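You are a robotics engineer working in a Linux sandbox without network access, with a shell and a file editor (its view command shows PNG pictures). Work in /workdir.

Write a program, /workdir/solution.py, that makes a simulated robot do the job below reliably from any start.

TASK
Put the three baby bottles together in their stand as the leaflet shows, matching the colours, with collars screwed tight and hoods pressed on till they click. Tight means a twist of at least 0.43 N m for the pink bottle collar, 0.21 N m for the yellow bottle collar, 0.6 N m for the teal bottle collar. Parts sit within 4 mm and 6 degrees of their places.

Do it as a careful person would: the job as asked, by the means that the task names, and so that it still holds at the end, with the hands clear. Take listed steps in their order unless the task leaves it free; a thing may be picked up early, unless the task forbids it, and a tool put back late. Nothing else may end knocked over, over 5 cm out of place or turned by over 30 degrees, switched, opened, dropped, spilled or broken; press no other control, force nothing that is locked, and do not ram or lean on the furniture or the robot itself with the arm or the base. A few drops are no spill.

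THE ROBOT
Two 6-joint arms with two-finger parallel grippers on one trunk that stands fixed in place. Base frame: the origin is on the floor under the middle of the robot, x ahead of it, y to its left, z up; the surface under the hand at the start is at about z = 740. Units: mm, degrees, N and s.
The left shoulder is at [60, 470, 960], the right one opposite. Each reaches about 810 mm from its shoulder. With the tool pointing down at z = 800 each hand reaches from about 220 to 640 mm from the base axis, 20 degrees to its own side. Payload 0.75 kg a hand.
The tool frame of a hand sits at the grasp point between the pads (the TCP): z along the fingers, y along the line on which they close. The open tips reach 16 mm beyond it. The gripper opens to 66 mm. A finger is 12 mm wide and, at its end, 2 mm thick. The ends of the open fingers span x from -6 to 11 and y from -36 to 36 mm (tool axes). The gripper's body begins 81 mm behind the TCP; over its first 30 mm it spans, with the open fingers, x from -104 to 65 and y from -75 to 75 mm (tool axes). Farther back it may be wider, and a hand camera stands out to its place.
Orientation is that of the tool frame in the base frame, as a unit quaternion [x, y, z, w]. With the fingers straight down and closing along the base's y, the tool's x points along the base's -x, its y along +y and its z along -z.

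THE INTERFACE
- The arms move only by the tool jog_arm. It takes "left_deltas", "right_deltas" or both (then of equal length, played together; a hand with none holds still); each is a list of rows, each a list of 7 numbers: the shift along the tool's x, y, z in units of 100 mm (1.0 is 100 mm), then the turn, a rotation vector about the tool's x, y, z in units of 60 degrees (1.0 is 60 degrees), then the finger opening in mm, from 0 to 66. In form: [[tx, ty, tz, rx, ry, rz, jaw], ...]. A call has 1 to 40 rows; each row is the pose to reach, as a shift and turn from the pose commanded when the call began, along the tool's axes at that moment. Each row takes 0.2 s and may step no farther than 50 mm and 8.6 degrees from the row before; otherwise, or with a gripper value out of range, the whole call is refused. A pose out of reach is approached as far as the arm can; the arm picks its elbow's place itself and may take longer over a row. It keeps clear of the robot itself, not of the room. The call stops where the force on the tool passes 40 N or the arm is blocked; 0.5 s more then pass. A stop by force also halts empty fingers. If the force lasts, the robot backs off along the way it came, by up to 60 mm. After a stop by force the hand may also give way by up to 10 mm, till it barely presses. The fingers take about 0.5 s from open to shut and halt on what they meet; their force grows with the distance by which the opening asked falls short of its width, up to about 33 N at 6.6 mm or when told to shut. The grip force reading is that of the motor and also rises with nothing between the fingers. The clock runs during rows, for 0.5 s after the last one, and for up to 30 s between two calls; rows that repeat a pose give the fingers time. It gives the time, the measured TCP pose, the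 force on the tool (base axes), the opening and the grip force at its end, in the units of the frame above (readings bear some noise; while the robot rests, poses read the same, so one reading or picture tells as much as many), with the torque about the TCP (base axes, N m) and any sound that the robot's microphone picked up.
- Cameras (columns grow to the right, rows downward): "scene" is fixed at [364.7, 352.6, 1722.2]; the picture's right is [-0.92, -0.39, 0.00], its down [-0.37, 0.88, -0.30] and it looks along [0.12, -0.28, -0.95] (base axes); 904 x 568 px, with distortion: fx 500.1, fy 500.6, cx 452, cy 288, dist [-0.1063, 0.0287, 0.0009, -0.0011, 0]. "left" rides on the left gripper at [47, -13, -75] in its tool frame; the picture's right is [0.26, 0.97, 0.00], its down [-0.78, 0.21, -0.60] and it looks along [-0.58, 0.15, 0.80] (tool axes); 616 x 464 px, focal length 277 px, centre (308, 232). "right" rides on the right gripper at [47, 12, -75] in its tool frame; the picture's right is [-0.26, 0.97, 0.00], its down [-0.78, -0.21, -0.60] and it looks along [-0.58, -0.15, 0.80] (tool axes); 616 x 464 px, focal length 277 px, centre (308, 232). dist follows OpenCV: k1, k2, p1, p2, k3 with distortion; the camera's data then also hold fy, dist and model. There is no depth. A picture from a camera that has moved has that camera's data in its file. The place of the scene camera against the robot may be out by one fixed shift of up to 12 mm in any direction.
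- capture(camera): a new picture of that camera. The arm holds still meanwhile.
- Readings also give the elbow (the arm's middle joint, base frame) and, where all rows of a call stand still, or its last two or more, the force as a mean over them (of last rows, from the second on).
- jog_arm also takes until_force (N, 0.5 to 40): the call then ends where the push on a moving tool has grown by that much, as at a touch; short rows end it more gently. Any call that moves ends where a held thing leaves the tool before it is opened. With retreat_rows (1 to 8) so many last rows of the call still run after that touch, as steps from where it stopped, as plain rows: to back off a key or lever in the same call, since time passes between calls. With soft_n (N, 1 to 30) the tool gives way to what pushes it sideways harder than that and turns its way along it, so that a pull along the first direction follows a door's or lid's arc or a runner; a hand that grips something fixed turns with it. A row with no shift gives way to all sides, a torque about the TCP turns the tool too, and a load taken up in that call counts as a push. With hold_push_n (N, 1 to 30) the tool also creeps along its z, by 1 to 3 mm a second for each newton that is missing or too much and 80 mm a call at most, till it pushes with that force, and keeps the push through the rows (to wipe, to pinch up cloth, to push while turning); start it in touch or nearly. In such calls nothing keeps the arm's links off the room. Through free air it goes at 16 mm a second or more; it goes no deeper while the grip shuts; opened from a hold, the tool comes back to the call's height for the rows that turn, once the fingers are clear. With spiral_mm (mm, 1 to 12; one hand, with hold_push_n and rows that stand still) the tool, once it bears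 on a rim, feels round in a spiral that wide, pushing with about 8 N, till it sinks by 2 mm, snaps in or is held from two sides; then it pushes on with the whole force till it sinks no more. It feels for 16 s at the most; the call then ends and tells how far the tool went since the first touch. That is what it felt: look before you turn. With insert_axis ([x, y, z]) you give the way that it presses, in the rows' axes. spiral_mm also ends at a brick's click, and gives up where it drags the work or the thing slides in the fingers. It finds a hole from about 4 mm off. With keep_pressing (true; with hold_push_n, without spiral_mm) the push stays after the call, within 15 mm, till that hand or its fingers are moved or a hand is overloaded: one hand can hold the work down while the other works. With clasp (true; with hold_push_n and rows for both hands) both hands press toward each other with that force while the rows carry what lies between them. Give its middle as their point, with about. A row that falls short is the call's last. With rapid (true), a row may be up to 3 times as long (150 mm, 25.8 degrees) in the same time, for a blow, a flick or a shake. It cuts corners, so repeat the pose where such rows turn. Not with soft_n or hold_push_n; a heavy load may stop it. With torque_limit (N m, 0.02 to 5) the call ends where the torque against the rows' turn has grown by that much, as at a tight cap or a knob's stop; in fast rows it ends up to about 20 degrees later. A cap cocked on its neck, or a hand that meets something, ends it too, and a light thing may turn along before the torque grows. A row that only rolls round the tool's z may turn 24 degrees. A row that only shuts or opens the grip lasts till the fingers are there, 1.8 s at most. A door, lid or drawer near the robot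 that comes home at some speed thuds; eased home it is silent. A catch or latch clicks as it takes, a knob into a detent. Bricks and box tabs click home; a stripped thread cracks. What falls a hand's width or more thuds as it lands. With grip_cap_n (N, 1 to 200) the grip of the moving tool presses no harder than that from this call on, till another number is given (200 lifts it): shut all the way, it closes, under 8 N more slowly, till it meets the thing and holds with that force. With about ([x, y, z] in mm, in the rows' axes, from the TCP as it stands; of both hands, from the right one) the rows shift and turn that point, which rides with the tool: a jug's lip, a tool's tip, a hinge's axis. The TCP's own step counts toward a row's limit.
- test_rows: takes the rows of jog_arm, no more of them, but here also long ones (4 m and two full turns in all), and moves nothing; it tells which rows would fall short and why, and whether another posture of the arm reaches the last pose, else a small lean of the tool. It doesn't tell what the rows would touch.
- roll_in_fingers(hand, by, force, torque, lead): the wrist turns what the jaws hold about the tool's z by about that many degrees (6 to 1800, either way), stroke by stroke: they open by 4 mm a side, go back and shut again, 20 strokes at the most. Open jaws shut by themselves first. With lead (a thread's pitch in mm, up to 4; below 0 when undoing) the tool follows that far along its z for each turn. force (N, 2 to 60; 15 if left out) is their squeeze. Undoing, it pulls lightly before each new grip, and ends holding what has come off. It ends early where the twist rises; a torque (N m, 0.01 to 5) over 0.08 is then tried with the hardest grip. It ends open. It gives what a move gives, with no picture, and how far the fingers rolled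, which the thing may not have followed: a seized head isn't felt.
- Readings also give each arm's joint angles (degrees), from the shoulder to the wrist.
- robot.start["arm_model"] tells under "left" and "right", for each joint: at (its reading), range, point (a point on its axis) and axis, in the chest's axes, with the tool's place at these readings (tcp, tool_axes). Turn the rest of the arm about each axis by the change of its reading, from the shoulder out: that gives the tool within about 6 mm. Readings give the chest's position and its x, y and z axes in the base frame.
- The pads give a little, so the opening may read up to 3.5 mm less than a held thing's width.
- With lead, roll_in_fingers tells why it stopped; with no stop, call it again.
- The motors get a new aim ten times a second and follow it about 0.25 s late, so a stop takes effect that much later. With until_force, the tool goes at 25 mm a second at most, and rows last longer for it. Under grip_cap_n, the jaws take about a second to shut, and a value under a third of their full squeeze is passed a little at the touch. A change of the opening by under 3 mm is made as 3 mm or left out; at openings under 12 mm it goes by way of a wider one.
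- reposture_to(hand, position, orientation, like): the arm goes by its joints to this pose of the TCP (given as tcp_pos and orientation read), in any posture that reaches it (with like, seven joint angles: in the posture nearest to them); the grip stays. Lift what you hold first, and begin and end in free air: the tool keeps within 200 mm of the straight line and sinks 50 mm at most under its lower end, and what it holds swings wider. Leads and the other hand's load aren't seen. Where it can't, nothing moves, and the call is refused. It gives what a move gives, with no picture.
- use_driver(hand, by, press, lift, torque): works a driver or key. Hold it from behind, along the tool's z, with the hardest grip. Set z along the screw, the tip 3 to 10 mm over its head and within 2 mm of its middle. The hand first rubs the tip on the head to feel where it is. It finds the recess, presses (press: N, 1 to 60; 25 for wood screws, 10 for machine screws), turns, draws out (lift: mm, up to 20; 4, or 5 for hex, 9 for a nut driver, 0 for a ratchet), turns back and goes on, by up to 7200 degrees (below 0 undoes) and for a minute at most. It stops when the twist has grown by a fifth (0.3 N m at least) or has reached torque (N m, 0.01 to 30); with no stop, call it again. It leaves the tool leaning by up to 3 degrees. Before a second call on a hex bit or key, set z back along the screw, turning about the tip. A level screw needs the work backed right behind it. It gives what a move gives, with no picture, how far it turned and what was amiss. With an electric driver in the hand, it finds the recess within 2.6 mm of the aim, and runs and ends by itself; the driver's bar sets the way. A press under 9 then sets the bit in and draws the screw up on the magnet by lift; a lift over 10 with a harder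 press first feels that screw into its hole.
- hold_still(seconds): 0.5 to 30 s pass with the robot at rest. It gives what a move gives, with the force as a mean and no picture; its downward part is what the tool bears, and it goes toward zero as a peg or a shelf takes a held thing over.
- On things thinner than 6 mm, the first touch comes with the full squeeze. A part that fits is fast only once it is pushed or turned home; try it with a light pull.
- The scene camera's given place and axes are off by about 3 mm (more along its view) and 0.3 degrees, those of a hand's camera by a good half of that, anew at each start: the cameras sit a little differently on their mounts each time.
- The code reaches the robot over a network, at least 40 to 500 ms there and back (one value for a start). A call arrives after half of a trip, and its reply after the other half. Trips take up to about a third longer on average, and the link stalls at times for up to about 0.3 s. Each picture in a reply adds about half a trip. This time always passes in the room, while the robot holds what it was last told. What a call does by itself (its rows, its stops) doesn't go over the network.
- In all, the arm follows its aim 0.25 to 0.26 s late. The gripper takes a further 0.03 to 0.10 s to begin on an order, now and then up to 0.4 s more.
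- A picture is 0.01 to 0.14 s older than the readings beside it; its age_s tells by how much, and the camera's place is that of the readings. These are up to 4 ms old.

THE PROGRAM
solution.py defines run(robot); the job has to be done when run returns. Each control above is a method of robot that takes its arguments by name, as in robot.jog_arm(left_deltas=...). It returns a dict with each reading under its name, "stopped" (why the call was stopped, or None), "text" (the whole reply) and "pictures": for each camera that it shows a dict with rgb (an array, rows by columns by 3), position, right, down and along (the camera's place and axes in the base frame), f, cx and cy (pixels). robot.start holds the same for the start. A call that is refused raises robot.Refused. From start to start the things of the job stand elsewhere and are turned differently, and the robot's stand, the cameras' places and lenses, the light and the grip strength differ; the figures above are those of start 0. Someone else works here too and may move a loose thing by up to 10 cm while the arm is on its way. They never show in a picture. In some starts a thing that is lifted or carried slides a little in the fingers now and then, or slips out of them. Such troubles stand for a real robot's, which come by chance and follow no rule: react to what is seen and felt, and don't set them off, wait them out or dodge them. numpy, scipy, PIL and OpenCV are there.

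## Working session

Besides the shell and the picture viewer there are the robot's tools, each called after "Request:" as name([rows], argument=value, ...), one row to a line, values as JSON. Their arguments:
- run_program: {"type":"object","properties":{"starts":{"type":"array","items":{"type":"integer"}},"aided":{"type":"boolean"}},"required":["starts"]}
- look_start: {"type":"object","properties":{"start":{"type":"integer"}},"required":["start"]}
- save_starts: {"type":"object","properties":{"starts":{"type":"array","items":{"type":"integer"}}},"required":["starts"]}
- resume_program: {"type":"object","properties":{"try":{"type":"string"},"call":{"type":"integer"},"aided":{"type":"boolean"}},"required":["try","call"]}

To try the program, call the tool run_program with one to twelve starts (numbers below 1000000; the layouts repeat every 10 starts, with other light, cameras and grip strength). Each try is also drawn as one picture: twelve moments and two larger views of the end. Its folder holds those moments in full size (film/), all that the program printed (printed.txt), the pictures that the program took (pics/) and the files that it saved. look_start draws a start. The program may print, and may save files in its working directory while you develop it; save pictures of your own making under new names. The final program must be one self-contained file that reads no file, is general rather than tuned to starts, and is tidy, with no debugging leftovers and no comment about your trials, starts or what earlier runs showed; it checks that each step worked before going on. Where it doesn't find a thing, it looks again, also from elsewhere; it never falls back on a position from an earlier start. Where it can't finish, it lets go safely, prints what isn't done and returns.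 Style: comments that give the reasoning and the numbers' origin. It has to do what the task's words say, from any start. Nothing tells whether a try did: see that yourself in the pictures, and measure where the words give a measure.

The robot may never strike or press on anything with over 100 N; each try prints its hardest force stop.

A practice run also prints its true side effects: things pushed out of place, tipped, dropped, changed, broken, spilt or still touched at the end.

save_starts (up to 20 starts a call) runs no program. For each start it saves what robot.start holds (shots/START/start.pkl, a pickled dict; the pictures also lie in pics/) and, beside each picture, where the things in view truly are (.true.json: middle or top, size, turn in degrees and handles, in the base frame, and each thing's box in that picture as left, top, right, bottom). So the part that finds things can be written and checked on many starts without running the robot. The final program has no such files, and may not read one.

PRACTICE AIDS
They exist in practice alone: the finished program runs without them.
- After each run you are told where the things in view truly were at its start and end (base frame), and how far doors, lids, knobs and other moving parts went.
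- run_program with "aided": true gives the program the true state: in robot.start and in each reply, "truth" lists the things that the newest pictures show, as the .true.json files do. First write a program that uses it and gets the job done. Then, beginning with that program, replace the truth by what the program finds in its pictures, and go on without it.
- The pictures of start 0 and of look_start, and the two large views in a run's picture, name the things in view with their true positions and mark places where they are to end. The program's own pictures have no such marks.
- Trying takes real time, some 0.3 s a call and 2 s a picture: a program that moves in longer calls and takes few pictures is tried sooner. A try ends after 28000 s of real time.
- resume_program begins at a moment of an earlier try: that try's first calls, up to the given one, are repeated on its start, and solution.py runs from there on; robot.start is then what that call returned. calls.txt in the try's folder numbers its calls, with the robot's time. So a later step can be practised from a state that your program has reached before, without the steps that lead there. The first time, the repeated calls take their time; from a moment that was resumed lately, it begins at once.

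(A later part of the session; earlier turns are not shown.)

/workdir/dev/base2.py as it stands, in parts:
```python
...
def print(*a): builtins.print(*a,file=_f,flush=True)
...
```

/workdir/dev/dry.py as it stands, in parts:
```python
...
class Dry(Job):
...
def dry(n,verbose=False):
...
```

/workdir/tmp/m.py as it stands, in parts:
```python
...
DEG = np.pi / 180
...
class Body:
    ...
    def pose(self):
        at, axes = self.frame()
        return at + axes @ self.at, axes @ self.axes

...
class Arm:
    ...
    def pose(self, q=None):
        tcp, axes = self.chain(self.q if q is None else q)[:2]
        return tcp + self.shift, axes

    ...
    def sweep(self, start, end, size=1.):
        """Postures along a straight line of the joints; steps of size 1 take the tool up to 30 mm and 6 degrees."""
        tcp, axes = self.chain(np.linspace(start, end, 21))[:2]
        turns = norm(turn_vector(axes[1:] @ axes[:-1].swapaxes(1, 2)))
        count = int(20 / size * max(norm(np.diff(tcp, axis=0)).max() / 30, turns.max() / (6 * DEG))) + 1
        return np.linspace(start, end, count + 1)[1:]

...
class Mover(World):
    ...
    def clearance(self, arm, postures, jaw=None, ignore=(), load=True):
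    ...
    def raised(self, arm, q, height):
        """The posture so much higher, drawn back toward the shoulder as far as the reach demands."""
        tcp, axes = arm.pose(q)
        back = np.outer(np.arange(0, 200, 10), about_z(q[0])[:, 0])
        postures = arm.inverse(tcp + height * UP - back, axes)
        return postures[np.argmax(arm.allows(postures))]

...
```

```bash
cd /workdir && cat src/a_head.py src/h_find.py src/f_world.py
```

```text
"""Assembles three baby bottles in their stand.

Lengths are in mm and in the base frame; angles are in radians unless a name or a comment says degrees.
"""
from itertools import islice, permutations
from typing import NamedTuple

import cv2
import numpy as np
from scipy.spatial import ConvexHull
from scipy.spatial.transform import Rotation

DEG = np.pi / 180
UP = np.array([0., 0., 1.])


class Failed(Exception):
    """A step did not work. The text says why; `suspect` is a thing that may not be where it is believed to be."""

    def __init__(self, text, suspect=None):
        super().__init__(text)
        self.suspect = suspect


def norm(v):
    return np.linalg.norm(v, axis=-1)


def unit(v):
    return v / (norm(v)[..., None] + 1e-12)


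def turn(vector):
    return Rotation.from_rotvec(vector).as_matrix()


def turn_vector(matrix):
    return Rotation.from_matrix(matrix).as_rotvec()


def about(axis, angle):
    i, j = (axis + 1) % 3, (axis + 2) % 3
    matrix = np.zeros(np.shape(angle) + (3, 3))
    matrix[..., axis, axis] = 1
    matrix[..., i, i] = matrix[..., j, j] = np.cos(angle)
    matrix[..., j, i], matrix[..., i, j] = np.sin(angle), -np.sin(angle)
    return matrix


def about_y(angle):
    return about(1, angle)


def about_z(angle):
    return about(2, angle)


def pointing(yaw, tilt):
    """Tool axes with the fingers down, then swung by tilt toward the heading yaw; they close across that heading."""
    return about_z(yaw) @ about_y(np.pi - np.asarray(tilt))


def heading(v):
    return np.arctan2(v[..., 1], v[..., 0])


def wrap(angle):
    return (angle + np.pi) % (2 * np.pi) - np.pi


def mesh(*values):
    """All combinations of the values, as one flat array for each."""
    return [grid.ravel() for grid in np.meshgrid(*values, indexing='ij')]


def skew(v):
    return np.cross(np.eye(3), v)


# ------------------------------------------------------------------------------------------------------- finding

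class Finder(Mover):
    """Looks for things: for all of them at first, and later for one that has been moved or has fallen."""

    def survey(self):
        """Finds everything and gives each part its seat. The views from the hands also teach each arm its errors."""
        for swing, tilt in ((35, 30), (10, 40), (55, 20)):
            self.discover(self.overview())
            for arm in self.arms:
                side = np.sign(arm.shoulder[1])
                ahead = np.r_[arm.shoulder[:2] + [450, -200 * side], TABLE_Z]       # the middle of this arm's field
                tray = min((tray.point() for tray in self.trays if tray.known and tray.point()[1] * side > 0),
                           key=lambda point: norm(point - ahead), default=ahead)
                stand = self.stand.point() if self.stand.known else ahead * [1, 0, 1]
                for target, off in ((tray, -swing), (tray, swing), (stand, swing / 2)):
                    self.inspect(arm, target + 30 * UP, arm.bearing(target) + side * off * DEG, tilt * DEG, 340)
                    view = self.look(arm.camera)
                    self.discover(view)
                    if self.stand.seen:
                        self.read_labels(view)
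                self.park(arm)
            orders = sorted(permutations(range(3)), key=lambda order: -self.labels[order, range(3)].sum())
            best, second = (self.labels[order, range(3)].sum() for order in orders[:2])
            missing = [thing.name for thing in self.things if thing.sightings < 2 and thing.kind != 'tray']
            missing += ['labels on the stand'] * int(best - second < .5)
            if not missing:
                return self.assign(self.stand.shape.wells[list(orders[0])])
        raise Failed('could not find: ' + ', '.join(missing))

    def assign(self, wells):
        """The seats: a teat's flange lies on the neck, a collar on the thread's start, a hood on the collar's step."""
        for colour, well in zip(COLOURS, wells):
            bottle, collar = self.bottles[colour], self.collars[colour]
            for part, base, seat in ((bottle, self.stand, well + WELL_FLOOR * UP), (self.teats[colour], bottle, 111 * UP),
                                     (collar, bottle, 113 * UP), (self.hoods[colour], collar, 14 * UP)):
                part.base, part.seat = base, seat

    def overview(self):
        for arm in self.arms:
            self.park(arm)
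        return self.look(self.overhead)

    def watch(self, arm):
        """Has the idle hand's camera look on from its own side."""
        at, axes = self.stand.pose()
        yaw = (self.across(axes, arm.bearing(at)) + arm.bearing(at)) / 2
        self.inspect(arm, at + 140 * UP, yaw, 45 * DEG, 340, 900)

    @staticmethod
    def across(axes, near):
        """Of the two headings across a stand with these axes, the one nearer to `near`."""
        return near + wrap(2 * (heading(axes[:, 1]) - near)) / 2

    def blame(self, thing):
        """What to look for when a thing in the stand is not seen."""
        return thing if self.stand.seen else self.stand

    def places(self, thing, last):
        """Where to look for a lost thing: where it was, where its paint shows from above, and then all over."""
        yield last
        yield np.r_[last[:2], TABLE_Z]
        spots = [spot for spot, _ in self.spots(self.overview(), thing, thing.part)]
        yield from sorted(spots, key=lambda spot: norm(spot - last))[:4]
        field = np.transpose(mesh((330, 600), (-390, -130, 130, 390), [TABLE_Z]))
        yield from field[np.argsort(norm(field - last))]

    def guesses(self, view, thing, last):
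        """Rough poses of a lost thing: as it was, standing, fallen, or askew on its seat."""
        yield last
        for at, axes in self.standing(view, thing):
            yield at, axes @ about_z(np.pi * (axes[:, 0] @ last[1][:, 0] < 0))     # the stand's ends stay as they were
        if thing.part:
            yaws = np.arange(0, 360, 30) * DEG
            for spot, _ in self.spots(view, thing, fallen=True)[:3]:
                for tilt in thing.FALLEN[thing.kind]:
                    yield from (self.resting(thing, spot, yaw, tilt * DEG) for yaw in yaws[:12 if tilt < 180 else 1])
            if thing.base is self.stand or thing.base.seated:
                yield from ((thing.goal() + height * UP, np.eye(3)) for height in (0, 8))
                mouth = thing.goal() + (22 if thing.kind == 'bottle' else 6) * UP
                yield from ((mouth, about_z(yaw) @ about_y(20 * DEG)) for yaw in yaws[::2])

    def confirm(self, arm, thing, place, last):
        """The pose near a place that pictures from two sides bear out best, or None."""
        self.inspect(arm, place, arm.bearing(place) - 30 * DEG, 20 * DEG, 290)
        view = self.look(arm.camera)
        fits = [fit for fit in self.matches(view, thing, self.guesses(view, thing, last), (8, 8, 2), (3, 3, 10))
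                if norm((fit.pose[0] - place)[:2]) < 200]
        fits.sort(key=lambda fit: -fit.quality)
        if not fits:
            return None
        place = fits[0].pose[0]
        self.inspect(arm, place, arm.bearing(place) + 40 * DEG, 25 * DEG, 250)
        view = self.look(arm.camera)
        pairs = [(first.quality + second.quality, second) for first in fits[:8]
                 for second in self.matches(view, thing, [first.pose], 2, 3)]
        return max(pairs, key=lambda pair: pair[0])[1].pose if pairs else None

    def find(self, thing):
        last = thing.pose()
        thing.put(None, *last, 0, 0).known = False
        for place in self.places(thing, thing.middle()):
            arm = min(self.arms, key=lambda arm: norm(place - arm.shoulder))
            self.park(self.other(arm))
            pose = self.confirm(arm, thing, place, last) if norm(place - arm.shoulder) < 880 else None
            if pose:
                thing.known = True
                if not thing.part:
                    thing.put(None, *self.resting(thing, pose[0], heading(pose[1][:, 0])), (4, 4, .2), (.05, .05, 2))
                elif thing.fits(*pose):
                    thing.put(thing.base, thing.seat + (pose[0] - thing.goal()) * UP, np.eye(3), (1, 1, 2), (2, 2, 0))
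                else:
                    thing.put(None, *pose, 3, 3)
                return self.look(arm.camera)
        raise Failed(f'the {thing.name} cannot be found', thing)


# --------------------------------------------------------------------------------------------------------- things

class Thing(Body):
    # For a search: the height and size of the patch of its paint that each kind shows from above.
    PATCHES = dict(tray=(10, (170, 260)), stand=(36, STAND_SIZE[:2]), bottle=(77, (36, 36)), teat=(12, (30, 30)),
                   collar=(15, (44, 44)), hood=(25, (44, 44)))
    # The tilts in degrees at which a part that has fallen over comes to rest; they follow from its outline.
    FALLEN = dict(bottle=(90,), teat=(113,), collar=(90, 180), hood=(91.5, 180))

    def __init__(self, belief, kind, paint, colour=None):
        shape = Tray() if kind == 'tray' else Stand() if kind == 'stand' else part_shape(kind, paint)
        super().__init__(belief, f'{paint} {kind}' if paint in COLOURS else kind, shape, paint)
        self.kind, self.colour, self.part = kind, colour, isinstance(shape, Turned)
        self.skin = shape.skin(10)
        self.base = self.seat = None    # what it goes on, and where its own base then is in that one's frame
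        self.known, self.seen, self.missed, self.sightings = False, False, False, 0

    @property
    def seated(self):
        return self.known and self.parent is self.base

    def goal(self):
        at, axes = self.base.pose()
        return at + axes @ self.seat

    def fits(self, at, axes):
        """Whether this pose is in its place, by the task's 4 mm and 6 degrees; a collar may be screwed down."""
        off = at - self.goal()
        off[2] -= np.clip(off[2], -THREAD, 0) * (self.kind == 'collar')
        return norm(off) < 4 and axes[2, 2] > np.cos(6 * DEG)


class World:
    """The arms, the cameras and the things, kept up to date from pictures."""
    GOOD = .6                       # the share of a thing's expected edges that a picture must show
    SURPRISE = 6.                   # sigmas by which a fit may differ from what was believed

    def __init__(self, robot):
        self.robot, self.belief = robot, Belief()
        self.left, self.right = self.arms = [Arm(robot, self.belief, name) for name in ('left', 'right')]
        for arm in self.arms:
            arm.camera = Camera(robot, self.belief, arm.name, arm)
        self.overhead = Camera(robot, self.belief, 'scene')
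        self.trays = [Thing(self.belief, 'tray', 'tray') for _ in range(2)]
        self.stand = Thing(self.belief, 'stand', 'wood')
        self.bottles, self.teats, self.collars, self.hoods = (
            {colour: Thing(self.belief, kind, 'amber' if kind == 'teat' else colour, colour) for colour in COLOURS}
            for kind in ('bottle', 'teat', 'collar', 'hood'))
        self.labels = np.zeros((3, 3))
        self.home = None                # the stand's pose before the robot moved it
        self.things = [member for member in self.belief.members if isinstance(member, Thing)]

    def solids(self):
        room = [(shape, np.zeros(3), np.eye(3), shape) for shape in (TABLE, PLATFORM)]
        return (room + [(thing.shape, *thing.pose(), thing) for thing in self.things if thing.known]
                + self.left.solids() + self.right.solids())

    def floor(self, point):
        """The height of what a loose part rests on there."""
        for thing, height in ((self.stand, STAND_SIZE[2]), *((tray, TRAY_FLOOR) for tray in self.trays)):
            at, axes = thing.pose()
            if thing.known and (abs((point - at) @ axes) < thing.shape.half)[:2].all():
                return TABLE_Z + height
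        return TABLE_Z

    def resting(self, thing, spot, yaw, tilt=0.):
        """The pose of a loose thing whose middle is over a spot."""
        axes = about_z(yaw) @ about_y(tilt)
        floor = self.floor(spot) if thing.part else TABLE_Z
        return np.r_[(spot - axes @ thing.shape.middle)[:2], floor - (thing.shape.corners @ axes[2]).min()], axes

    def photograph(self, camera):
        return View(camera, self.robot.capture(camera=camera.name)['pictures'][camera.name], self.solids)

    def relative(self, view, thing):
        """The thing's middle, and how the errors twist the thing about it as seen from the camera."""
        middle = thing.middle()
        return middle, thing.motion(middle) - view.camera.motion(middle)

    def update(self, view, things):
        """Corrects the belief by those of the things that the picture shows where expected. Gives all fits.

        The largest go first, and each narrows the search for the next. The update is worked out anew from the
        same start each time, as the first corrections are too large to be linear.
        """
        belief, fits, taken = self.belief, {}, []
        prior, total = belief.cov, np.zeros(len(belief.cov))
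        extents = {thing: edges.weights.sum() for thing in things if (edges := view.edges(thing, *thing.pose()))}
        queue = sorted(extents, key=lambda thing: (thing.name != 'finger', -extents[thing]))
        again = []
        while queue:
            thing = queue.pop(0)
            jac = self.relative(view, thing)[1]
            doubt = jac @ belief.cov @ jac.T
            fit = fits[thing] = view.fit(thing, *thing.pose(), doubt)
            if not fit:
                continue
            fit.good = fit.extent > 24 and fit.quality > self.GOOD and fit.surprise < self.SURPRISE
            if not fit.good:
                if thing not in again and len(taken) < len(extents) // 2:
                    again.append(thing)
                    queue.append(thing)
                continue
            taken.append(fit)
            for _ in range(2 if len(taken) < 5 else 1):
                matrix, vector = np.zeros_like(prior), np.zeros_like(total)
                for other in taken:
                    middle, jac = self.relative(view, other.thing)
                    own, pull = view.evidence(other, *other.thing.pose(), middle)
                    blunt = np.linalg.inv(np.eye(6) + own @ view.vagueness(other.thing, middle))
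                    matrix += jac.T @ blunt @ own @ jac
                    vector += jac.T @ blunt @ pull
                cov = np.linalg.solve(np.eye(len(prior)) + prior @ matrix, prior)
                step = cov @ (vector + matrix @ total) - total
                belief.cov, total = (cov + cov.T) / 2, total + step
                belief.nudge(step)
                view.refresh()
        return {thing: fit for thing, fit in fits.items() if fit}

    def spots(self, view, thing, fallen=False):
        """The likeliest places and yaws of a loose thing by its paint, leaving out what other things account for."""
        height, size = thing.PATCHES[thing.kind]
        spots = [(spot, yaw) for spot, yaw in view.spots(thing.paint, TABLE_Z + (25 if fallen else height), size)[:40]
                 if not thing.part or view.trace(view.project(spot[None]))[2][0] in (None, TABLE, thing, *self.trays)]
        return spots[:8 if thing.kind == 'teat' else 4]

    def standing(self, view, thing):
        """Rough poses at which the picture may show the thing upright."""
        for spot, yaw in self.spots(view, thing):
            if thing.kind == 'bottle':
                spot = spot + 20 * unit((spot - view.eye) * [1, 1, 0])      # the band shows on the near side
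            yield self.resting(thing, spot, yaw)

    def matches(self, view, thing, poses, shift, swing):
        """The good fits near these poses; the doubts are as for Body.loosen."""
        doubt = np.diag(np.r_[shift * np.ones(3), swing * np.full(3, DEG)] ** 2)
        for pose in poses:
            fit = view.fit(thing, *pose, doubt)
            if fit and fit.extent > 30 and fit.quality > self.GOOD:
                fit.quality *= view.fill(fit) if thing.part else 1
                if fit.quality > self.GOOD:
                    yield fit

    def taken(self, thing, at):
        return any(norm((at - other.point())[:2]) < (30 if thing.part else 100) for other in self.things
                   if other.known and other is not thing and other.part == thing.part)

    def discover(self, view):
        """Searches for the things that are not yet borne out. Where two would fit one place, the better fit has it."""
        for part in (False, True):
            wanted = [thing for thing in self.things if thing.part == part
                      and (not thing.known or thing.missed and thing.sightings < 2)]
            fits = [fit for thing in wanted
                    for fit in self.matches(view, thing, self.standing(view, thing), (7, 7, 1), (.3, .3, 3))]
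            found = []
            for fit in sorted(fits, key=lambda fit: -fit.quality):
                thing, (at, axes) = fit.thing, fit.pose
                if thing not in found and not self.taken(thing, at):
                    at, axes = self.resting(thing, at, heading(axes[:, 0]))
                    found.append(thing.put(None, at, axes, (10, 10, .2), (.05, .05, 0 if part else 3)))
                    thing.known, thing.sightings = True, 1
            view.refresh()
            view.fits |= self.update(view, found)

    def read_labels(self, view):
        """Adds up how much of each colour the stand's sides show at each well."""
        at, axes = self.stand.pose()
        side = np.sign(axes[:, 1] @ (view.eye - at))
        patch = np.mgrid[-24:25:6, :1, 12:25:4].reshape(3, -1).T + [0, side * STAND_SIZE[1] / 2, 0]
        pixels = view.project(at + (self.stand.shape.wells[:, None] + patch) @ axes.T)
        _, paint, owners = (a.reshape(pixels.shape[:2]) for a in view.trace(pixels.reshape(-1, 2)))
        seen = view.shows(pixels) & (owners == self.stand) & (paint == PAINT['dark wood'])
        looks = view.sample(view.looks, pixels)
        for k, colour in enumerate(COLOURS):
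            self.labels[:, k] += np.mean(seen * likeness(looks, PAINT[colour]), axis=1)

    def study(self, camera):
        """Updates all that a new picture shows, and notes what it should show but does not."""
        view = self.photograph(camera)
        known = [thing for thing in self.things if thing.known]
        fingers = camera.parent.fingers if camera.parent and camera.parent.gap > 40 else []
        view.fits = self.update(view, fingers + known)
        for thing in known:
            fit = view.fits.get(thing)
            if fit and not fit.good and fit.extent > 60:
                # Perhaps it has slid in the fingers, or been nudged.
                doubt = np.diag(np.repeat([6, 6 * DEG if thing.parent else DEG], 3) ** 2)
                fit = view.fit(thing, *thing.pose(), doubt)
                if fit and fit.extent > 60 and fit.quality > self.GOOD + .15:
                    thing.loosen(*((6, 6) if thing.parent else ((6, 6, 0), (0, 0, 0 if thing.part else 3))))
                    view.fits |= self.update(view, [thing])
                thing.missed |= not view.fits[thing].good
            if thing in view.fits and view.fits[thing].good:
                thing.seen, thing.sightings = True, thing.sightings + 1
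        return view

    def look(self, *cameras):
        """Gives the last camera's view."""
        for thing in self.things:
            thing.seen = thing.missed = False
        return [self.study(camera) for camera in cameras][-1]
```

```bash
cd /workdir && cat src/d_arm.py; cat dev/dry.py dev/build.sh; export OMP_NUM_THREADS=1; python3 dev/dry.py 6 v 2>&1 | tail -15 | cut -c1-200
```

```text
# ---------------------------------------------------------------------------------------------------------- arms

class Arm:
    """One arm: its kinematics, what the pictures have taught about its errors, and its moves.

    Joint angles are kept in a plain z-y-y-z-y-z form, which has a closed inverse. `read` are the angles at the
    motors, `q` the true ones.
    """
    # Friction lets a joint rest anywhere in a band round its aim. Half widths and middles of these bands, as moves of
    # the joints to and fro show them: a constant part, and a part per mm of the lever of the hand's weight.
    BAND, BAND_BY_LEVER = np.array([.135, .32, .39, .14, .19, .14]) * DEG, np.array([0, 1.55, 0, 0, 0, 0]) * DEG / 1000
    DROOP, DROOP_BY_LEVER = np.array([0, -.22, .2, 0, 0, 0]) * DEG, np.array([0, 3, .6, 3.2, 1.1, 0]) * DEG / 1000
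    STIFFNESS = np.array([43, 165, 200, 10, 37, 10.4]) * 1000       # N mm a radian, from pressing on a fixed thing
    # Sigmas of the errors; together they make the 2 to 6 degrees by which the hand may differ from its reading.
    OFFSET = np.array([1.5, 1.5, 1.5, 2.5, 2.5, 2.5]) * DEG
    SAG = np.array([0, 1, 1, 2, 2, 0]) * DEG / 1000
    PLAY = np.array([.06, .06, .06, .15, .15, .15]) * DEG
    PLAY_TRAVEL = 10 * DEG          # a joint forgets its play over about this much travel

    def __init__(self, robot, belief, name):
        self.robot, self.belief, self.name = robot, belief, name
        model = robot.start['arm_model'][name]
        chest, origin = np.transpose(robot.start['chest axes']), robot.start['chest position']
        self.used = [i for i, (low, high) in enumerate(model['range']) if high > low]
        points = np.array(model['point'])[self.used] @ chest.T + origin
        tcp = chest @ model['tcp'] + origin
        self.shoulder = points[1]
        self.links = norm(np.diff([points[1], points[2], points[4], tcp], axis=0))
        # Errors, learnt from pictures: joint offsets, sag per lever arm, play that comes and goes, shift of the base.
        self.errors = np.zeros(21)
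        self.offset, self.sag, self.play, self.shift = np.split(self.errors, [6, 12, 18])
        self.columns = belief.enrol(self, np.r_[self.OFFSET, self.SAG, self.PLAY, 4, 4, 3])
        q = self.inverse(tcp, chest @ np.transpose(model['tool_axes']))
        self.sign = np.sign(np.sum(self.chain(q)[3] * (np.array(model['axis'])[self.used] @ chest.T), axis=1))
        self.zero = q - self.sign * np.radians(model['at'])[self.used]
        self.limits = np.sort(self.zero + self.sign * np.radians(model['range'])[self.used].T, axis=0)
        self.lag = np.zeros(6)          # where each joint stands in its friction band
        self.moves = 0                  # free moves that have borne this out since the robot last chose its own aim
        self.jaw = 66.
        self.read = q
        side = -1 if name == 'left' else 1
        self.palm = palm_shape(side)
        self.link_shapes = [link_shape(length) for length in self.links[:2]]
        self.fingers = [Body(belief, 'finger', Finger(y)).put(self, (0, 0, 0), np.eye(3), 0, 0) for y in (-1, 1)]
        self.skins = [self.palm.skin(14)] + [finger.shape.skin(6) for finger in self.fingers]
        self.held, self.heard = None, ''
        self.note(robot.start)

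    def chain(self, q):
        """TCP, tool axes, and a point on and the direction of each joint axis, for one or many postures."""
        q = np.asarray(q)
        frame, point, points, axes = np.eye(3), self.shoulder + np.zeros(q.shape[:-1] + (3,)), [], []
        for i, length in enumerate((0, self.links[0], self.links[1], 0, 0, self.links[2])):
            pitch = i in (1, 2, 4)
            frame = frame @ (about_y if pitch else about_z)(q[..., i])
            points.append(point)
            axes.append(frame[..., 1 if pitch else 2])
            point = point + length * frame[..., 2]
        return point, frame, np.stack(points, -2), np.stack(axes, -2)

    def jacobian(self, q):
        tcp, _, points, axes = self.chain(q)
        return np.concatenate([np.cross(axes, tcp[..., None, :] - points), axes], -1).swapaxes(-1, -2)

    def inverse(self, tcp, axes):
        """The elbow-up posture with the forearm rolled least; nan where the pose is out of reach."""
        upper, fore, hand = self.links
        wrist = tcp - hand * axes[..., 2] - self.shoulder - self.shift
        span = norm(wrist)
        bend = (span ** 2 - upper ** 2 - fore ** 2) / (2 * upper * fore)
        elbow = np.arccos(np.where(abs(bend) <= 1, bend, np.nan))
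        lean = np.arccos(wrist[..., 2] / span) - np.arctan2(fore * np.sin(elbow), upper + fore * np.cos(elbow))
        waist = heading(wrist)
        rest = (about_z(waist) @ about_y(np.nan_to_num(lean + elbow))).swapaxes(-1, -2) @ axes
        roll = (heading(rest[..., 2]) + np.pi / 2) % np.pi - np.pi / 2
        rest = about_z(-roll) @ rest
        pitch = np.arctan2(rest[..., 0, 2], rest[..., 2, 2])
        return np.stack([waist, lean, elbow, roll, pitch, np.arctan2(rest[..., 1, 0], rest[..., 1, 1])], -1)

    def allows(self, q, spare=2 * DEG):
        """Whether postures are within the joints' ranges, and clear of the stretched elbow's singularity."""
        return ((q > self.limits[0] + spare) & (q < self.limits[1] - spare)).all(-1) & (q[..., 2] > 16 * DEG)

    def bearing(self, point):
        return heading(point - self.shoulder)

    def error(self, q):
        """True minus read joint angles. A joint sags with the lever of the hand's weight about it."""
        return self.offset + self.sag * self.jacobian(q)[..., 2, :] + self.play * self.memory(q)

    def memory(self, q):
        return np.exp(-abs(q - self.read) / self.PLAY_TRAVEL)

    def nudge(self, correction):
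        self.errors += correction

    def motion(self, point):
        """As Body.motion, for the hand."""
        joints = self.jacobian(self.q)
        joints[:3] += skew(self.pose()[0] - point) @ joints[3:]
        jac = np.zeros((6, len(self.belief.cov)))
        jac[:, self.columns] = np.c_[joints, joints * self.jacobian(self.read)[2], joints, np.eye(6, 3)]
        return jac

    def solids(self):
        """The arm's own pieces as (shape, position, axes, owner)."""
        q = self.q
        joints = self.chain(q)[2] + self.shift
        links = [(shape, joints[i], about_z(q[0]) @ about_y(q[1:i + 1].sum()), self)
                 for i, shape in zip((1, 2), self.link_shapes)]
        return links + [(self.palm, *self.pose(), self)] + [(f.shape, *f.pose(), f) for f in self.fingers]

    @property
    def q(self):
        return self.read + self.error(self.read)

    def pose(self, q=None):
        tcp, axes = self.chain(self.q if q is None else q)[:2]
        return tcp + self.shift, axes

    def note(self, reply):
        """Takes in a reply. Joint and tool readings are both rounded, so the two are averaged by their steps."""
        get = lambda key: np.array(reply[f'{self.name}_{key}'], float)
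        q = self.zero + self.sign * np.radians(get('joint angles'))[self.used]
        tcp, axes = self.chain(q)[:2]
        miss = np.r_[get('tcp_pos') - tcp, turn_vector(Rotation.from_quat(get('orientation')).as_matrix() @ axes.T)]
        weight = 1 / np.repeat([.15, .055 * DEG], 3)
        jac = self.jacobian(q) * weight[:, None]
        q = q + np.linalg.solve(jac.T @ jac + np.eye(6) / (.03 * DEG) ** 2, jac.T @ (weight * miss))
        kept, play, cov = self.memory(q), np.arange(12, 18) + self.columns.start, self.belief.cov
        self.play *= kept
        cov[play] *= kept[:, None]
        cov[:, play] *= kept
        cov[play, play] += (1 - kept ** 2) * self.PLAY ** 2
        self.read = q
        self.force, self.torque, self.gap = get('wrist_force'), get('wrist_torque'), float(get('finger_gap'))
        self.reply = reply
        for finger in self.fingers:
            finger.at[1] = finger.shape.side * self.gap / 2

    def jog(self, rows, **options):
        """Returns why the call ended early, or None."""
        self.note(self.robot.jog_arm(**{f'{self.name}_deltas': np.asarray(rows, float).tolist()}, **options))
        self.heard += ''.join(line for line in self.reply['text'].splitlines() if line.startswith('heard'))
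        return self.reply['stopped'] or ('out of reach' if 'out of reach' in self.reply['text'] else None)

    def command(self, aims, **options):
        """Sends motor aims as rows. Returns why the call ended early, or None."""
        start, start_axes = self.chain(self.aim)[:2]
        tcp, axes = self.chain(aims)[:2]
        rows = np.c_[(tcp - start) @ start_axes / 100, turn_vector(start_axes.T @ axes) / (60 * DEG),
                     np.full(len(aims), self.jaw)]
        stopped = self.jog(rows, **options)
        # After a stop the robot aims at where it stands.
        self.lag = self.read - (self.read if stopped else aims[-1]) - self.band(self.read)[1]
        self.moves *= not stopped
        return stopped

    def follow(self, path, free=True):
        """Runs through true postures, aiming ahead of each joint by its friction band."""
        before, lag, aims = self.read, self.lag, [self.aim]
        wanted = path - self.error(path)
        # A joint with under 0.4 mm to do is aimed at the middle of its band, where its friction holds it still.
        busy = abs(wanted - before).max(0) > .04 * DEG
        for q, step in zip(wanted, np.diff(np.vstack([before, wanted]), axis=0)):
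            band, middle = self.band(q)
            lag = busy * np.clip(lag - 12 * step, -band, band)      # the aim crosses a band 12 times as fast
            aims.extend(self.sweep(aims[-1], q - lag - middle, 1.35))
        for piece in np.array_split(aims[1:] + aims[-1:], 1 + len(aims) // 40):
            stopped = self.command(piece)
            if stopped:
                return stopped
        if free:
            # A joint that has moved trails by its band. Each call misses by about 1 mm, so this is averaged.
            self.moves += 1
            moved = (abs(lag) >= band) & ((self.read - before) * np.sign(lag) < -.25 * DEG)
            self.lag += (np.where(moved, lag, np.clip(self.lag, -band, band)) - self.lag) / min(self.moves, 6)
        return None

    def leap(self, q):
        """Goes to a near posture by the joints; rows, being poses, cannot steer a wrist that is straight."""
        aim = q - self.error(q) - self.band(q)[1]
        tcp, axes = self.chain(aim)[:2]
        like = np.zeros(7)
        like[self.used] = np.degrees(self.sign * (aim - self.zero))
        self.note(self.robot.reposture_to(hand=self.name, position=tcp.tolist(), like=like.tolist(),
                                          orientation=Rotation.from_matrix(axes).as_quat().tolist()))
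        self.lag = self.read - aim - self.band(self.read)[1]
        return self.reply['stopped']

    def sink(self, depth, force, stir=0.):
        """Creeps straight down till the hand pushes with that force. Unlike a move, this adds no scatter.

        With `stir`, the hand meanwhile circles out to that radius and back, which finds a hole that it just misses.
        """
        rates, before = np.linalg.solve(self.jacobian(self.q), np.r_[-UP, 0, 0, 0]), self.read
        way = unit(self.jacobian(self.aim)[:3] @ rates) @ self.chain(self.aim)[1]
        t = np.linspace(0, 1, 36 if stir else min(int(4 + 2 * depth / force), 40))      # 2.5 mm a second and newton
        spiral = turn(np.outer(6 * np.pi * t, way)) @ unit(np.cross(way, [0, 1, 0]))
        spiral *= stir * np.minimum(1.2 * t, 6 * (1 - t))[:, None]
        stopped = self.jog(np.c_[spiral / 100, np.tile([0, 0, 0, self.jaw], (len(t), 1))],
                           hold_push_n=force, insert_axis=way.tolist())
        band = self.band(self.read)[0]
        trailing = abs(rates * (self.chain(self.read)[0] - self.chain(before)[0])[2]) > band
        self.lag, self.moves = np.where(trailing, -np.sign(rates) * band, self.lag), 0
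        return stopped

    def line(self, start, tcp, axes, step=15.):
        """Postures along a straight line from the posture start to a pose."""
        first, first_axes = self.pose(start)
        swing = turn_vector(axes @ first_axes.T)
        count = int(max(norm(tcp - first) / step, norm(swing) / (4 * DEG))) + 1
        t = np.arange(1, count + 1)[:, None] / count
        return self.inverse(first + t * (tcp - first), turn(t * swing) @ first_axes)

    def sweep(self, start, end, size=1.):
        """Postures along a straight line of the joints; steps of size 1 take the tool up to 30 mm and 6 degrees."""
        tcp, axes = self.chain(np.linspace(start, end, 21))[:2]
        turns = norm(turn_vector(axes[1:] @ axes[:-1].swapaxes(1, 2)))
        count = int(20 / size * max(norm(np.diff(tcp, axis=0)).max() / 30, turns.max() / (6 * DEG))) + 1
        return np.linspace(start, end, count + 1)[1:]

    @property
    def aim(self):
        return self.read - self.lag - self.band(self.read)[1]

    def band(self, q):
        lever = -self.jacobian(q)[2]
        return self.BAND + self.BAND_BY_LEVER * abs(lever), self.DROOP + self.DROOP_BY_LEVER * lever

    def grip(self, jaw, force=200):
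        self.jaw, before = jaw, self.read
        self.jog([[0, 0, 0, 0, 0, 0, jaw]] * 3, grip_cap_n=force)
        self.lag = self.lag + self.read - before

    def roll(self, angle, step, **options):
        """Turns the last joint alone, clockwise as the hand looks; `step` is the turn per row."""
        count = int(np.ceil(abs(angle) / step))
        return self.command(self.aim + np.outer(np.arange(1, count + 1) / count, np.eye(6)[5] * angle), **options)
# dry run of the planning: perfect arm, perfect eyes
import sys; sys.path.insert(0,'/workdir/dev')
from off import *
from layouts import load
class Dry(Job):
    def look(s,*c):
        for t in s.things: t.seen=True; t.missed=False; t.sightings=5
    def discover(s,v): pass
    def read_labels(s,v): pass
def dry(n,verbose=False):
    st,_=pickle.load(open(f'/workdir/runs/014_start{n or 10}/calls.pkl','rb')); j=Dry(Fake(st)); tr=load(n); stat=dict(rows=0)
    for th in j.things:
        t=[t for t in tr if th.name.split()[-1]==t['name'].split()[-1] and (th.paint not in COLOURS or th.paint in t['name'])][0]; tr.remove(t)
        th.put(None,[*t['centre'][:2],t['foot_top_z'][0]],about_z(t['yaw']*DEG),0,0); th.known=True
    j.labels=np.eye(3)*3
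    for a in j.arms:
        def follow(path,free=True,a=a): a.read=path[-1].copy(); stat['rows']+=len(path); a.gap=a.gap if a.held else a.jaw
        def grip(jaw,force=200,a=a):
            a.jaw=a.gap=jaw
            if jaw==0:
                th=min([t for t in j.things if t.kind!='tray'],key=lambda t:t.shape.distance(((a.pose()[0]+8*a.pose()[1][:,2]-t.point())@t.pose()[1])[None])[0]); a.gap=dict(stand=14,bottle=53,teat=18,collar=46,hood=44)[th.kind]
        def sink(d,f,a=a): a.read=a.inverse(a.pose()[0]-d*UP,a.pose()[1])
        a.sink=sink
        def roll(ang,step,a=a,**o): min(j.collars.values(),key=lambda c:norm(c.point()-a.pose()[0])).at[2]=107; a.read=a.read+np.eye(6)[5]*ang; a.torque=np.array([0,0,1.]); return 'x'
        def command(aims,a=a,**o): a.heard='snap'
        a.follow,a.grip,a.roll,a.command=follow,grip,roll,command; a.leap=lambda q,a=a: a.follow(q[None])
    for name in('bring_stand','take','put','tighten','press','watch','shunt'):
        def wrapd(*x,f=getattr(j,name),name=name):
            t0=time.time(); r0=stat['rows']; th=x[0].held if name=='put' else x[1] if name=='take' else None; f(*x)
            a=x[0] if x and isinstance(x[0],Arm) else j.left
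            if verbose: print(f'  {name} {th.name if th else ""} {time.time()-t0:.1f}s rows {stat["rows"]-r0}',(a.q/DEG).round(),'tilt',round(np.arccos(-a.pose()[1][2,2])/DEG))
            if name=='shunt': print('shunt',j.stand.point()-j.home[0],round(heading((j.stand.axes@j.home[1].T)[:,0])/DEG),end=' ')
            if name=='bring_stand': print(n,'stand',j.stand.point(),round(heading(j.stand.axes[:,0])/DEG),end=' ' if not verbose else '\n')
        setattr(j,name,wrapd)
    hold=j.hold
    def hold2(a,b,s,ax):
        hold(a,b,s,ax)
        if len(j.clicked)==3: print('\n  ',a.name,b.name,(a.q/DEG).round(),'head',round(heading(ax[:,2])/DEG),'tilt',round(np.arccos(-ax[2,2])/DEG),end=' ')
    j.hold=hold2
    t0=time.time()
    j.SETBACKS=1; j.run(); print(n,stat,f'{time.time()-t0:.0f}s')
if __name__=='__main__':
    for n in sys.argv[1].split(','): dry(int(n),len(sys.argv)>2)
cd /workdir; if [ "$1" = final ]; then cat src/*.py > solution.py; else cat src/*.py dev/harness.py dev/state.py dev/trace.py > solution.py; fi; python3 -m py_compile solution.py
  put yellow hood 0.2s rows 38 [63. 40. 63. -0. 45.  0.] tilt 32
  watch  0.0s rows 0 [-11. -13. 119. -47.  62.  85.] tilt 45
  take pink hood 0.0s rows 35 [ 36.  36. 104. -48.  44. 115.] tilt 32
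  put pink hood 0.2s rows 42 [71. 36. 70.  0. 42. -0.] tilt 32
  watch  0.0s rows 9 [ 51.   1. 106.  28.  33. -39.] tilt 45
  press  0.0s rows 31 [-61.  20.  88.  -0.  64.   0.] tilt 8
  watch  0.0s rows 0 [ 51.   1. 106.  28.  33. -39.] tilt 45
  press  0.0s rows 15 [-53.  31.  72.  -0.  69.   0.] tilt 8
  watch  0.0s rows 0 [ 51.   1. 106.  28.  33. -39.] tilt 45
  press  0.0s rows 16 [-47.  45.  49.  -0.  78.   0.] tilt 8

   right teal bottle [ 46.  68.  69. -51. -44.  33.] head 80 tilt 76   shunt  1.4s rows 101 [  7. -10. 108.   0.  82.  -0.] tilt 0
shunt [-79.  -22.4   0. ] 56 Setback: the left arm has no clear way
Not done: stand not back
6 {'rows': 1495} 12s
```

```bash
cd /workdir && export OMP_NUM_THREADS=1 && cat > tmp/d6.py <<'E'
import sys; sys.path.insert(0,'/workdir/dev')
from dry import *
import dry as D
old=Dry.travel
def travel(s,arm,goal):
    try: return old(s,arm,goal)
    except Failed as e:
        print('FAIL',e,(arm.q/DEG).round(),(goal/DEG).round(),arm.pose(goal)[0],arm.pose(goal)[1][:,2], s.clearance(arm,np.array([arm.q,goal])))
        for h in (30,60,100,150):
            o=s.raised(arm,goal,h); print(h,(o/DEG).round(),s.clearance(arm,o[None]), s.clearance(arm,arm.sweep(o,goal)).round(), s.clearance(arm,arm.sweep(arm.q,o)).round())
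        raise
Dry.travel=travel
dry(6)
E
python3 tmp/d6.py 2>&1 | cut -c1-400
```

```text
6 stand [345.  90. 740.] -10 
   right teal bottle [ 46.  68.  69. -51. -44.  33.] head 80 tilt 76 shunt [-79.  -22.4   0. ] 56 FAIL the left arm has no clear way [  7. -10. 108.   0.  82.  -0.] [-69.  36. 126. -36. -49.  12.] [295.1  99.5 835. ] [ 0.7 -0.6 -0.4] [40.  10.9]
30 [-69.  29. 126. -39. -44.  17.] [15.2] [13. 11.] [40. 40. 40. 40. 40. 40. 40. 40. 40. 40. 40. 40. 40. 40. 40. 28. 16. 18. 12. 11. 13. 17. 15.]
60 [-69.  23. 126. -44. -39.  23.] [22.9] [25. 14. 11.] [40. 40. 40. 40. 40. 40. 40. 40. 40. 40. 40. 40. 40. 40. 40. 26. 17. 12. 12. 14. 18. 23.]
100 [-69.  16. 125. -53. -33.  34.] [40.] [22. 24. 16. 11.] [40. 40. 40. 40. 40. 40. 40. 40. 40. 40. 40. 40. 40. 40. 40. 40. 40. 33. 29. 28. 30. 34. 40.]
150 [-69.   8. 122. -70. -28.  54.] [40.] [40. 28. 14. 21. 19. 11.] [40. 40. 40. 40. 40. 40. 40. 40. 40. 40. 40. 40. 40. 40. 40. 40. 40. 40. 40. 40. 40. 40. 40. 40. 40. 40.]
Setback: the left arm has no clear way
Not done: stand not back
6 {'rows': 1495} 12s
```

```bash
cd /workdir && cat dev/ed.py dev/harness.py dev/trace.py dev/state.py dev/resume.py; grep -h -o "heard[^|]*" runs/027_*/log.txt | cut -c1-80 | sed 's/[0-9.]\+/N/g' | sort | uniq -c | sort -rn | head; ls runs | tail -20
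```

```text
def sub(f,*pairs):
    s=open('/workdir/src/'+f).read()
    for a,b in pairs:
        assert a in s,(f,a)
        s=s.replace(a,b)
    open('/workdir/src/'+f,'w').write(s)
def between(f,a,b,new):
    s=open('/workdir/src/'+f).read(); i=s.index(a); j=s.index(b,i+1) if b else len(s)
    open('/workdir/src/'+f,'w').write(s[:i]+new+s[j:])
# ---- development harness (not part of the final program)
import pickle, builtins, time, traceback
np.set_printoptions(suppress=True, linewidth=220, precision=1)
_log = open('log.txt', 'w')
def dbg(*a): builtins.print(*a, file=_log, flush=True)
class Spy:
    def __init__(s, robot):
        s._r = robot; s.start = robot.start; s.Refused = robot.Refused; s.calls = []; s.n = 0; s.last = robot.start; s.truth = None; s.pics = 2; s.states = {}
    def __getattr__(s, name):
        def call(**kw):
            r = getattr(s._r, name)(**kw); s.n += 1
            keep = dict(r)
            if r.get('pictures'): s.pics += 1; keep['pictures'] = {k: {**v, 'rgb': s.pics} for k, v in r['pictures'].items()}; s.truth = r.get('truth')
            if name != 'capture': s.last = r
            s.calls.append((name, kw, keep)); return r
        return call
_run = run
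def run(robot):
    spy = Spy(robot); globals()['SPY'] = spy
    try: _run(spy)
    except BaseException: dbg(traceback.format_exc()); raise
    finally: pickle.dump((spy.start, spy.calls), open('calls.pkl', 'wb')); pickle.dump((spy.start, spy.states), open('states.pkl', 'wb'))
# ---- development tracing (not part of the final program)
import os
os.makedirs('ov', exist_ok=True)
def short(th): return ''.join(w[0] for w in th.name.split()) if ' ' in th.name else th.name[:2]
def f1(v, n=1): return '(' + ','.join(f'{x:.{n}f}' for x in v) + ')'
def truth_of(th, tr):
    c = [t for t in tr or [] if (th.name.split()[-1] == t['name'].split()[-1]) and (th.paint not in COLOURS or th.paint in t['name'])]
    mid = th.pose()[0] + th.pose()[1] @ th.shape.middle
    return min(c, key=lambda t: norm(np.array(t['centre']) - mid)) if c else None
def overlay(view):
    im = np.clip(view.rgb, 0, 255).astype(np.uint8).copy()
    for th, f in view.fits.items():
        if not f: continue
        at, ax = th.pose(); u = view.project(at + f.points @ ax.T); e = abs(np.sum((f.pixels - u) * f.normals, 1))
        for p, ok in zip(u, (e < 1.2) & (f.sure > .3)):
            if abs(p).max() < 3000: cv2.circle(im, tuple((p * 8).astype(int).tolist()), 6, (0, 255, 0) if ok else (255, 0, 0), -1, shift=3)
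        if abs(u).max() < 3000: cv2.putText(im, f'{f.quality:.2f}', tuple(u.mean(0).astype(int).tolist()), 0, .4, (0, 0, 255), 1)
    return im
_study = World.study
def study(s, camera, *a, **k):
    t0 = time.process_time(); view = _study(s, camera, *a, **k)
    out = []
    for th, f in view.fits.items():
        if not f: continue
        w = f"{short(th)}:{f.quality:.2f}".replace('0.', '.') + ('' if getattr(f, 'good', 1) else f'!{f.extent:.0f}/{f.surprise:.0f}')
        if th.name != 'finger' and th.known:
            t = truth_of(th, SPY.truth)
            if t:
                at, ax = th.pose(); e = at + ax @ th.shape.middle - t['centre']; tilt = np.arccos(np.clip(ax[2, 2], -1, 1)) / DEG
                if th in FOCUS or th.parent in s.arms or norm(e) > 12 and th.kind != 'tray': w += f1(e) + (f'<{tilt:.1f}/{t["tilt"]}>' if max(tilt, t['tilt']) > 1.5 else '')
        out.append(w)
    dbg(f'#{SPY.n} look {camera.name} {time.process_time() - t0:.1f}s', ' '.join(out))
    cv2.imwrite(f'ov/{SPY.n:03d}.jpg', overlay(view)[..., ::-1], [1, 88])
    return view
World.study = study
FOCUS = []
_jog = Arm.jog
def jog(s, rows, **o):
    r = _jog(s, rows, **o); at, ax = s.pose()
    heard = ' '.join(l for l in s.reply['text'].splitlines() if l.startswith('heard'))
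    dbg(f'#{SPY.n} {s.name[0].upper()} t={s.reply["clock"]:.0f} n={len(rows)} {f1(at)} q6={s.read[5] / DEG:.0f} F{f1(s.force, 0)} T{f1(s.torque, 2)} gap {s.gap:.1f}', {k: v for k, v in o.items() if k != 'insert_axis'} or '', r or '', ' '.join(l[l.index('(row'):] for l in s.reply['text'].splitlines() if 'out of reach' in l and '(row' in l), heard, 'RTz %.2f' % s.reply['right_wrist_torque'][2] if s.name == 'left' and 48 < s.reply['right_finger_gap'] < 56 else '')
    return r
Arm.jog = jog
def traced(name):
    f = getattr(Job, name)
    def g(s, *a, **k):
        things = [x for x in a if isinstance(x, Thing)] + [x.held for x in a if isinstance(x, Arm) and x.held]
        things += [d[x] for x in a if isinstance(x, str) and x in COLOURS for d in (s.bottles, s.collars, s.hoods)]
        SPY.states[SPY.n] = snapshot(s)
        old = FOCUS[:]; FOCUS[:] = things + [s.stand]
        dbg(f'== {name}', *[getattr(x, 'name', x) for x in a if not isinstance(x, (np.ndarray, dict, list, tuple, Thing))], *[t.name for t in things[-1:]], f'#{SPY.n}')
        try: return f(s, *a, **k)
        except Failed as e: dbg('!! FAILED', name, e); raise
        finally: FOCUS[:] = old
    setattr(Job, name, g)
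for _n in ('survey', 'bring_stand', 'take', 'put', 'tighten', 'press', 'free_hands', 'find', 'check', 'set_down', 'shunt'):
    if hasattr(Job, _n): traced(_n)
_leap = Arm.leap
def leap(s, q):
    r = _leap(s, q); dbg(f'#{SPY.n} {s.name[0].upper()} leap t={s.reply["clock"]:.0f} {f1(s.pose()[0])} dq', f1((s.q - q) / DEG), r or ''); return r
Arm.leap = leap
# ---- development snapshots (not part of the final program)
import copy
def snapshot(job):
    mem = job.belief.members; ix = lambda o: None if o is None else ('#', mem.index(o))
    keys = 'parent at axes base seat known seen missed sightings whites lag moves jaw read held gap errors'.split()
    out = []
    for m in mem:
        d = {k: (ix(v) if k in ('parent', 'base', 'held') else copy.deepcopy(v)) for k, v in vars(m).items() if k in keys}
        if getattr(m, 'shape', None) is not None: d['squash'] = m.shape.squash.copy()
        out.append(d)
    return dict(members=out, cov=job.belief.cov.copy(), job={k: copy.deepcopy(v) for k, v in vars(job).items() if k in ('labels', 'twists', 'clicked', 'home')})
def restore(job, s):
    mem = job.belief.members; job.belief.cov = s['cov'].copy(); vars(job).update(copy.deepcopy(s['job']))
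    for m, d in zip(mem, s['members']):
        for k, v in d.items():
            if k == 'squash': m.shape.squash[:] = v
            elif k == 'errors': m.errors[:] = v
            else: setattr(m, k, mem[v[1]] if isinstance(v, tuple) and v[0] == '#' else copy.deepcopy(v))
# resume.py RUN CALL [script]: builds a solution.py that goes on from a saved state; the script may define go_on(job)
import pickle,sys,glob,base64,zlib,os
start,S=pickle.load(open(f'/workdir/runs/{sys.argv[1]}/states.pkl','rb'))
start=dict(start); start['pictures']={k:{a:b for a,b in v.items() if a!='rgb'} for k,v in start['pictures'].items()}
blob=base64.b64encode(zlib.compress(pickle.dumps((start,S[int(sys.argv[2])])))).decode()
rd=lambda f:open(f).read()
src=''.join(map(rd,sorted(glob.glob('/workdir/src/*.py'))))
src+=f'''
def go_on(job): job.run()
def run(robot):
    import base64,zlib
    start,s=pickle.loads(zlib.decompress(base64.b64decode({blob!r})))
    now,robot.start=robot.start,start
    job=Job(robot); restore(job,s); go_on(job)
'''+(rd(sys.argv[3]) if len(sys.argv)>3 else '')+rd('/workdir/dev/harness.py')+rd('/workdir/dev/state.py')+rd('/workdir/dev/trace.py')
open('/workdir/solution.py','w').write(src); compile(src,'solution.py','exec')
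     12 heard: snap 
021_start4
021_start5
022_start4
023_start4
024_start13
024_start27
024_start4
025_start4
026_start0
026_start1
026_start2
026_start3
027_start0
027_start1
027_start2
027_start3
028_start1
029_start1
030_start2
031_start2
```

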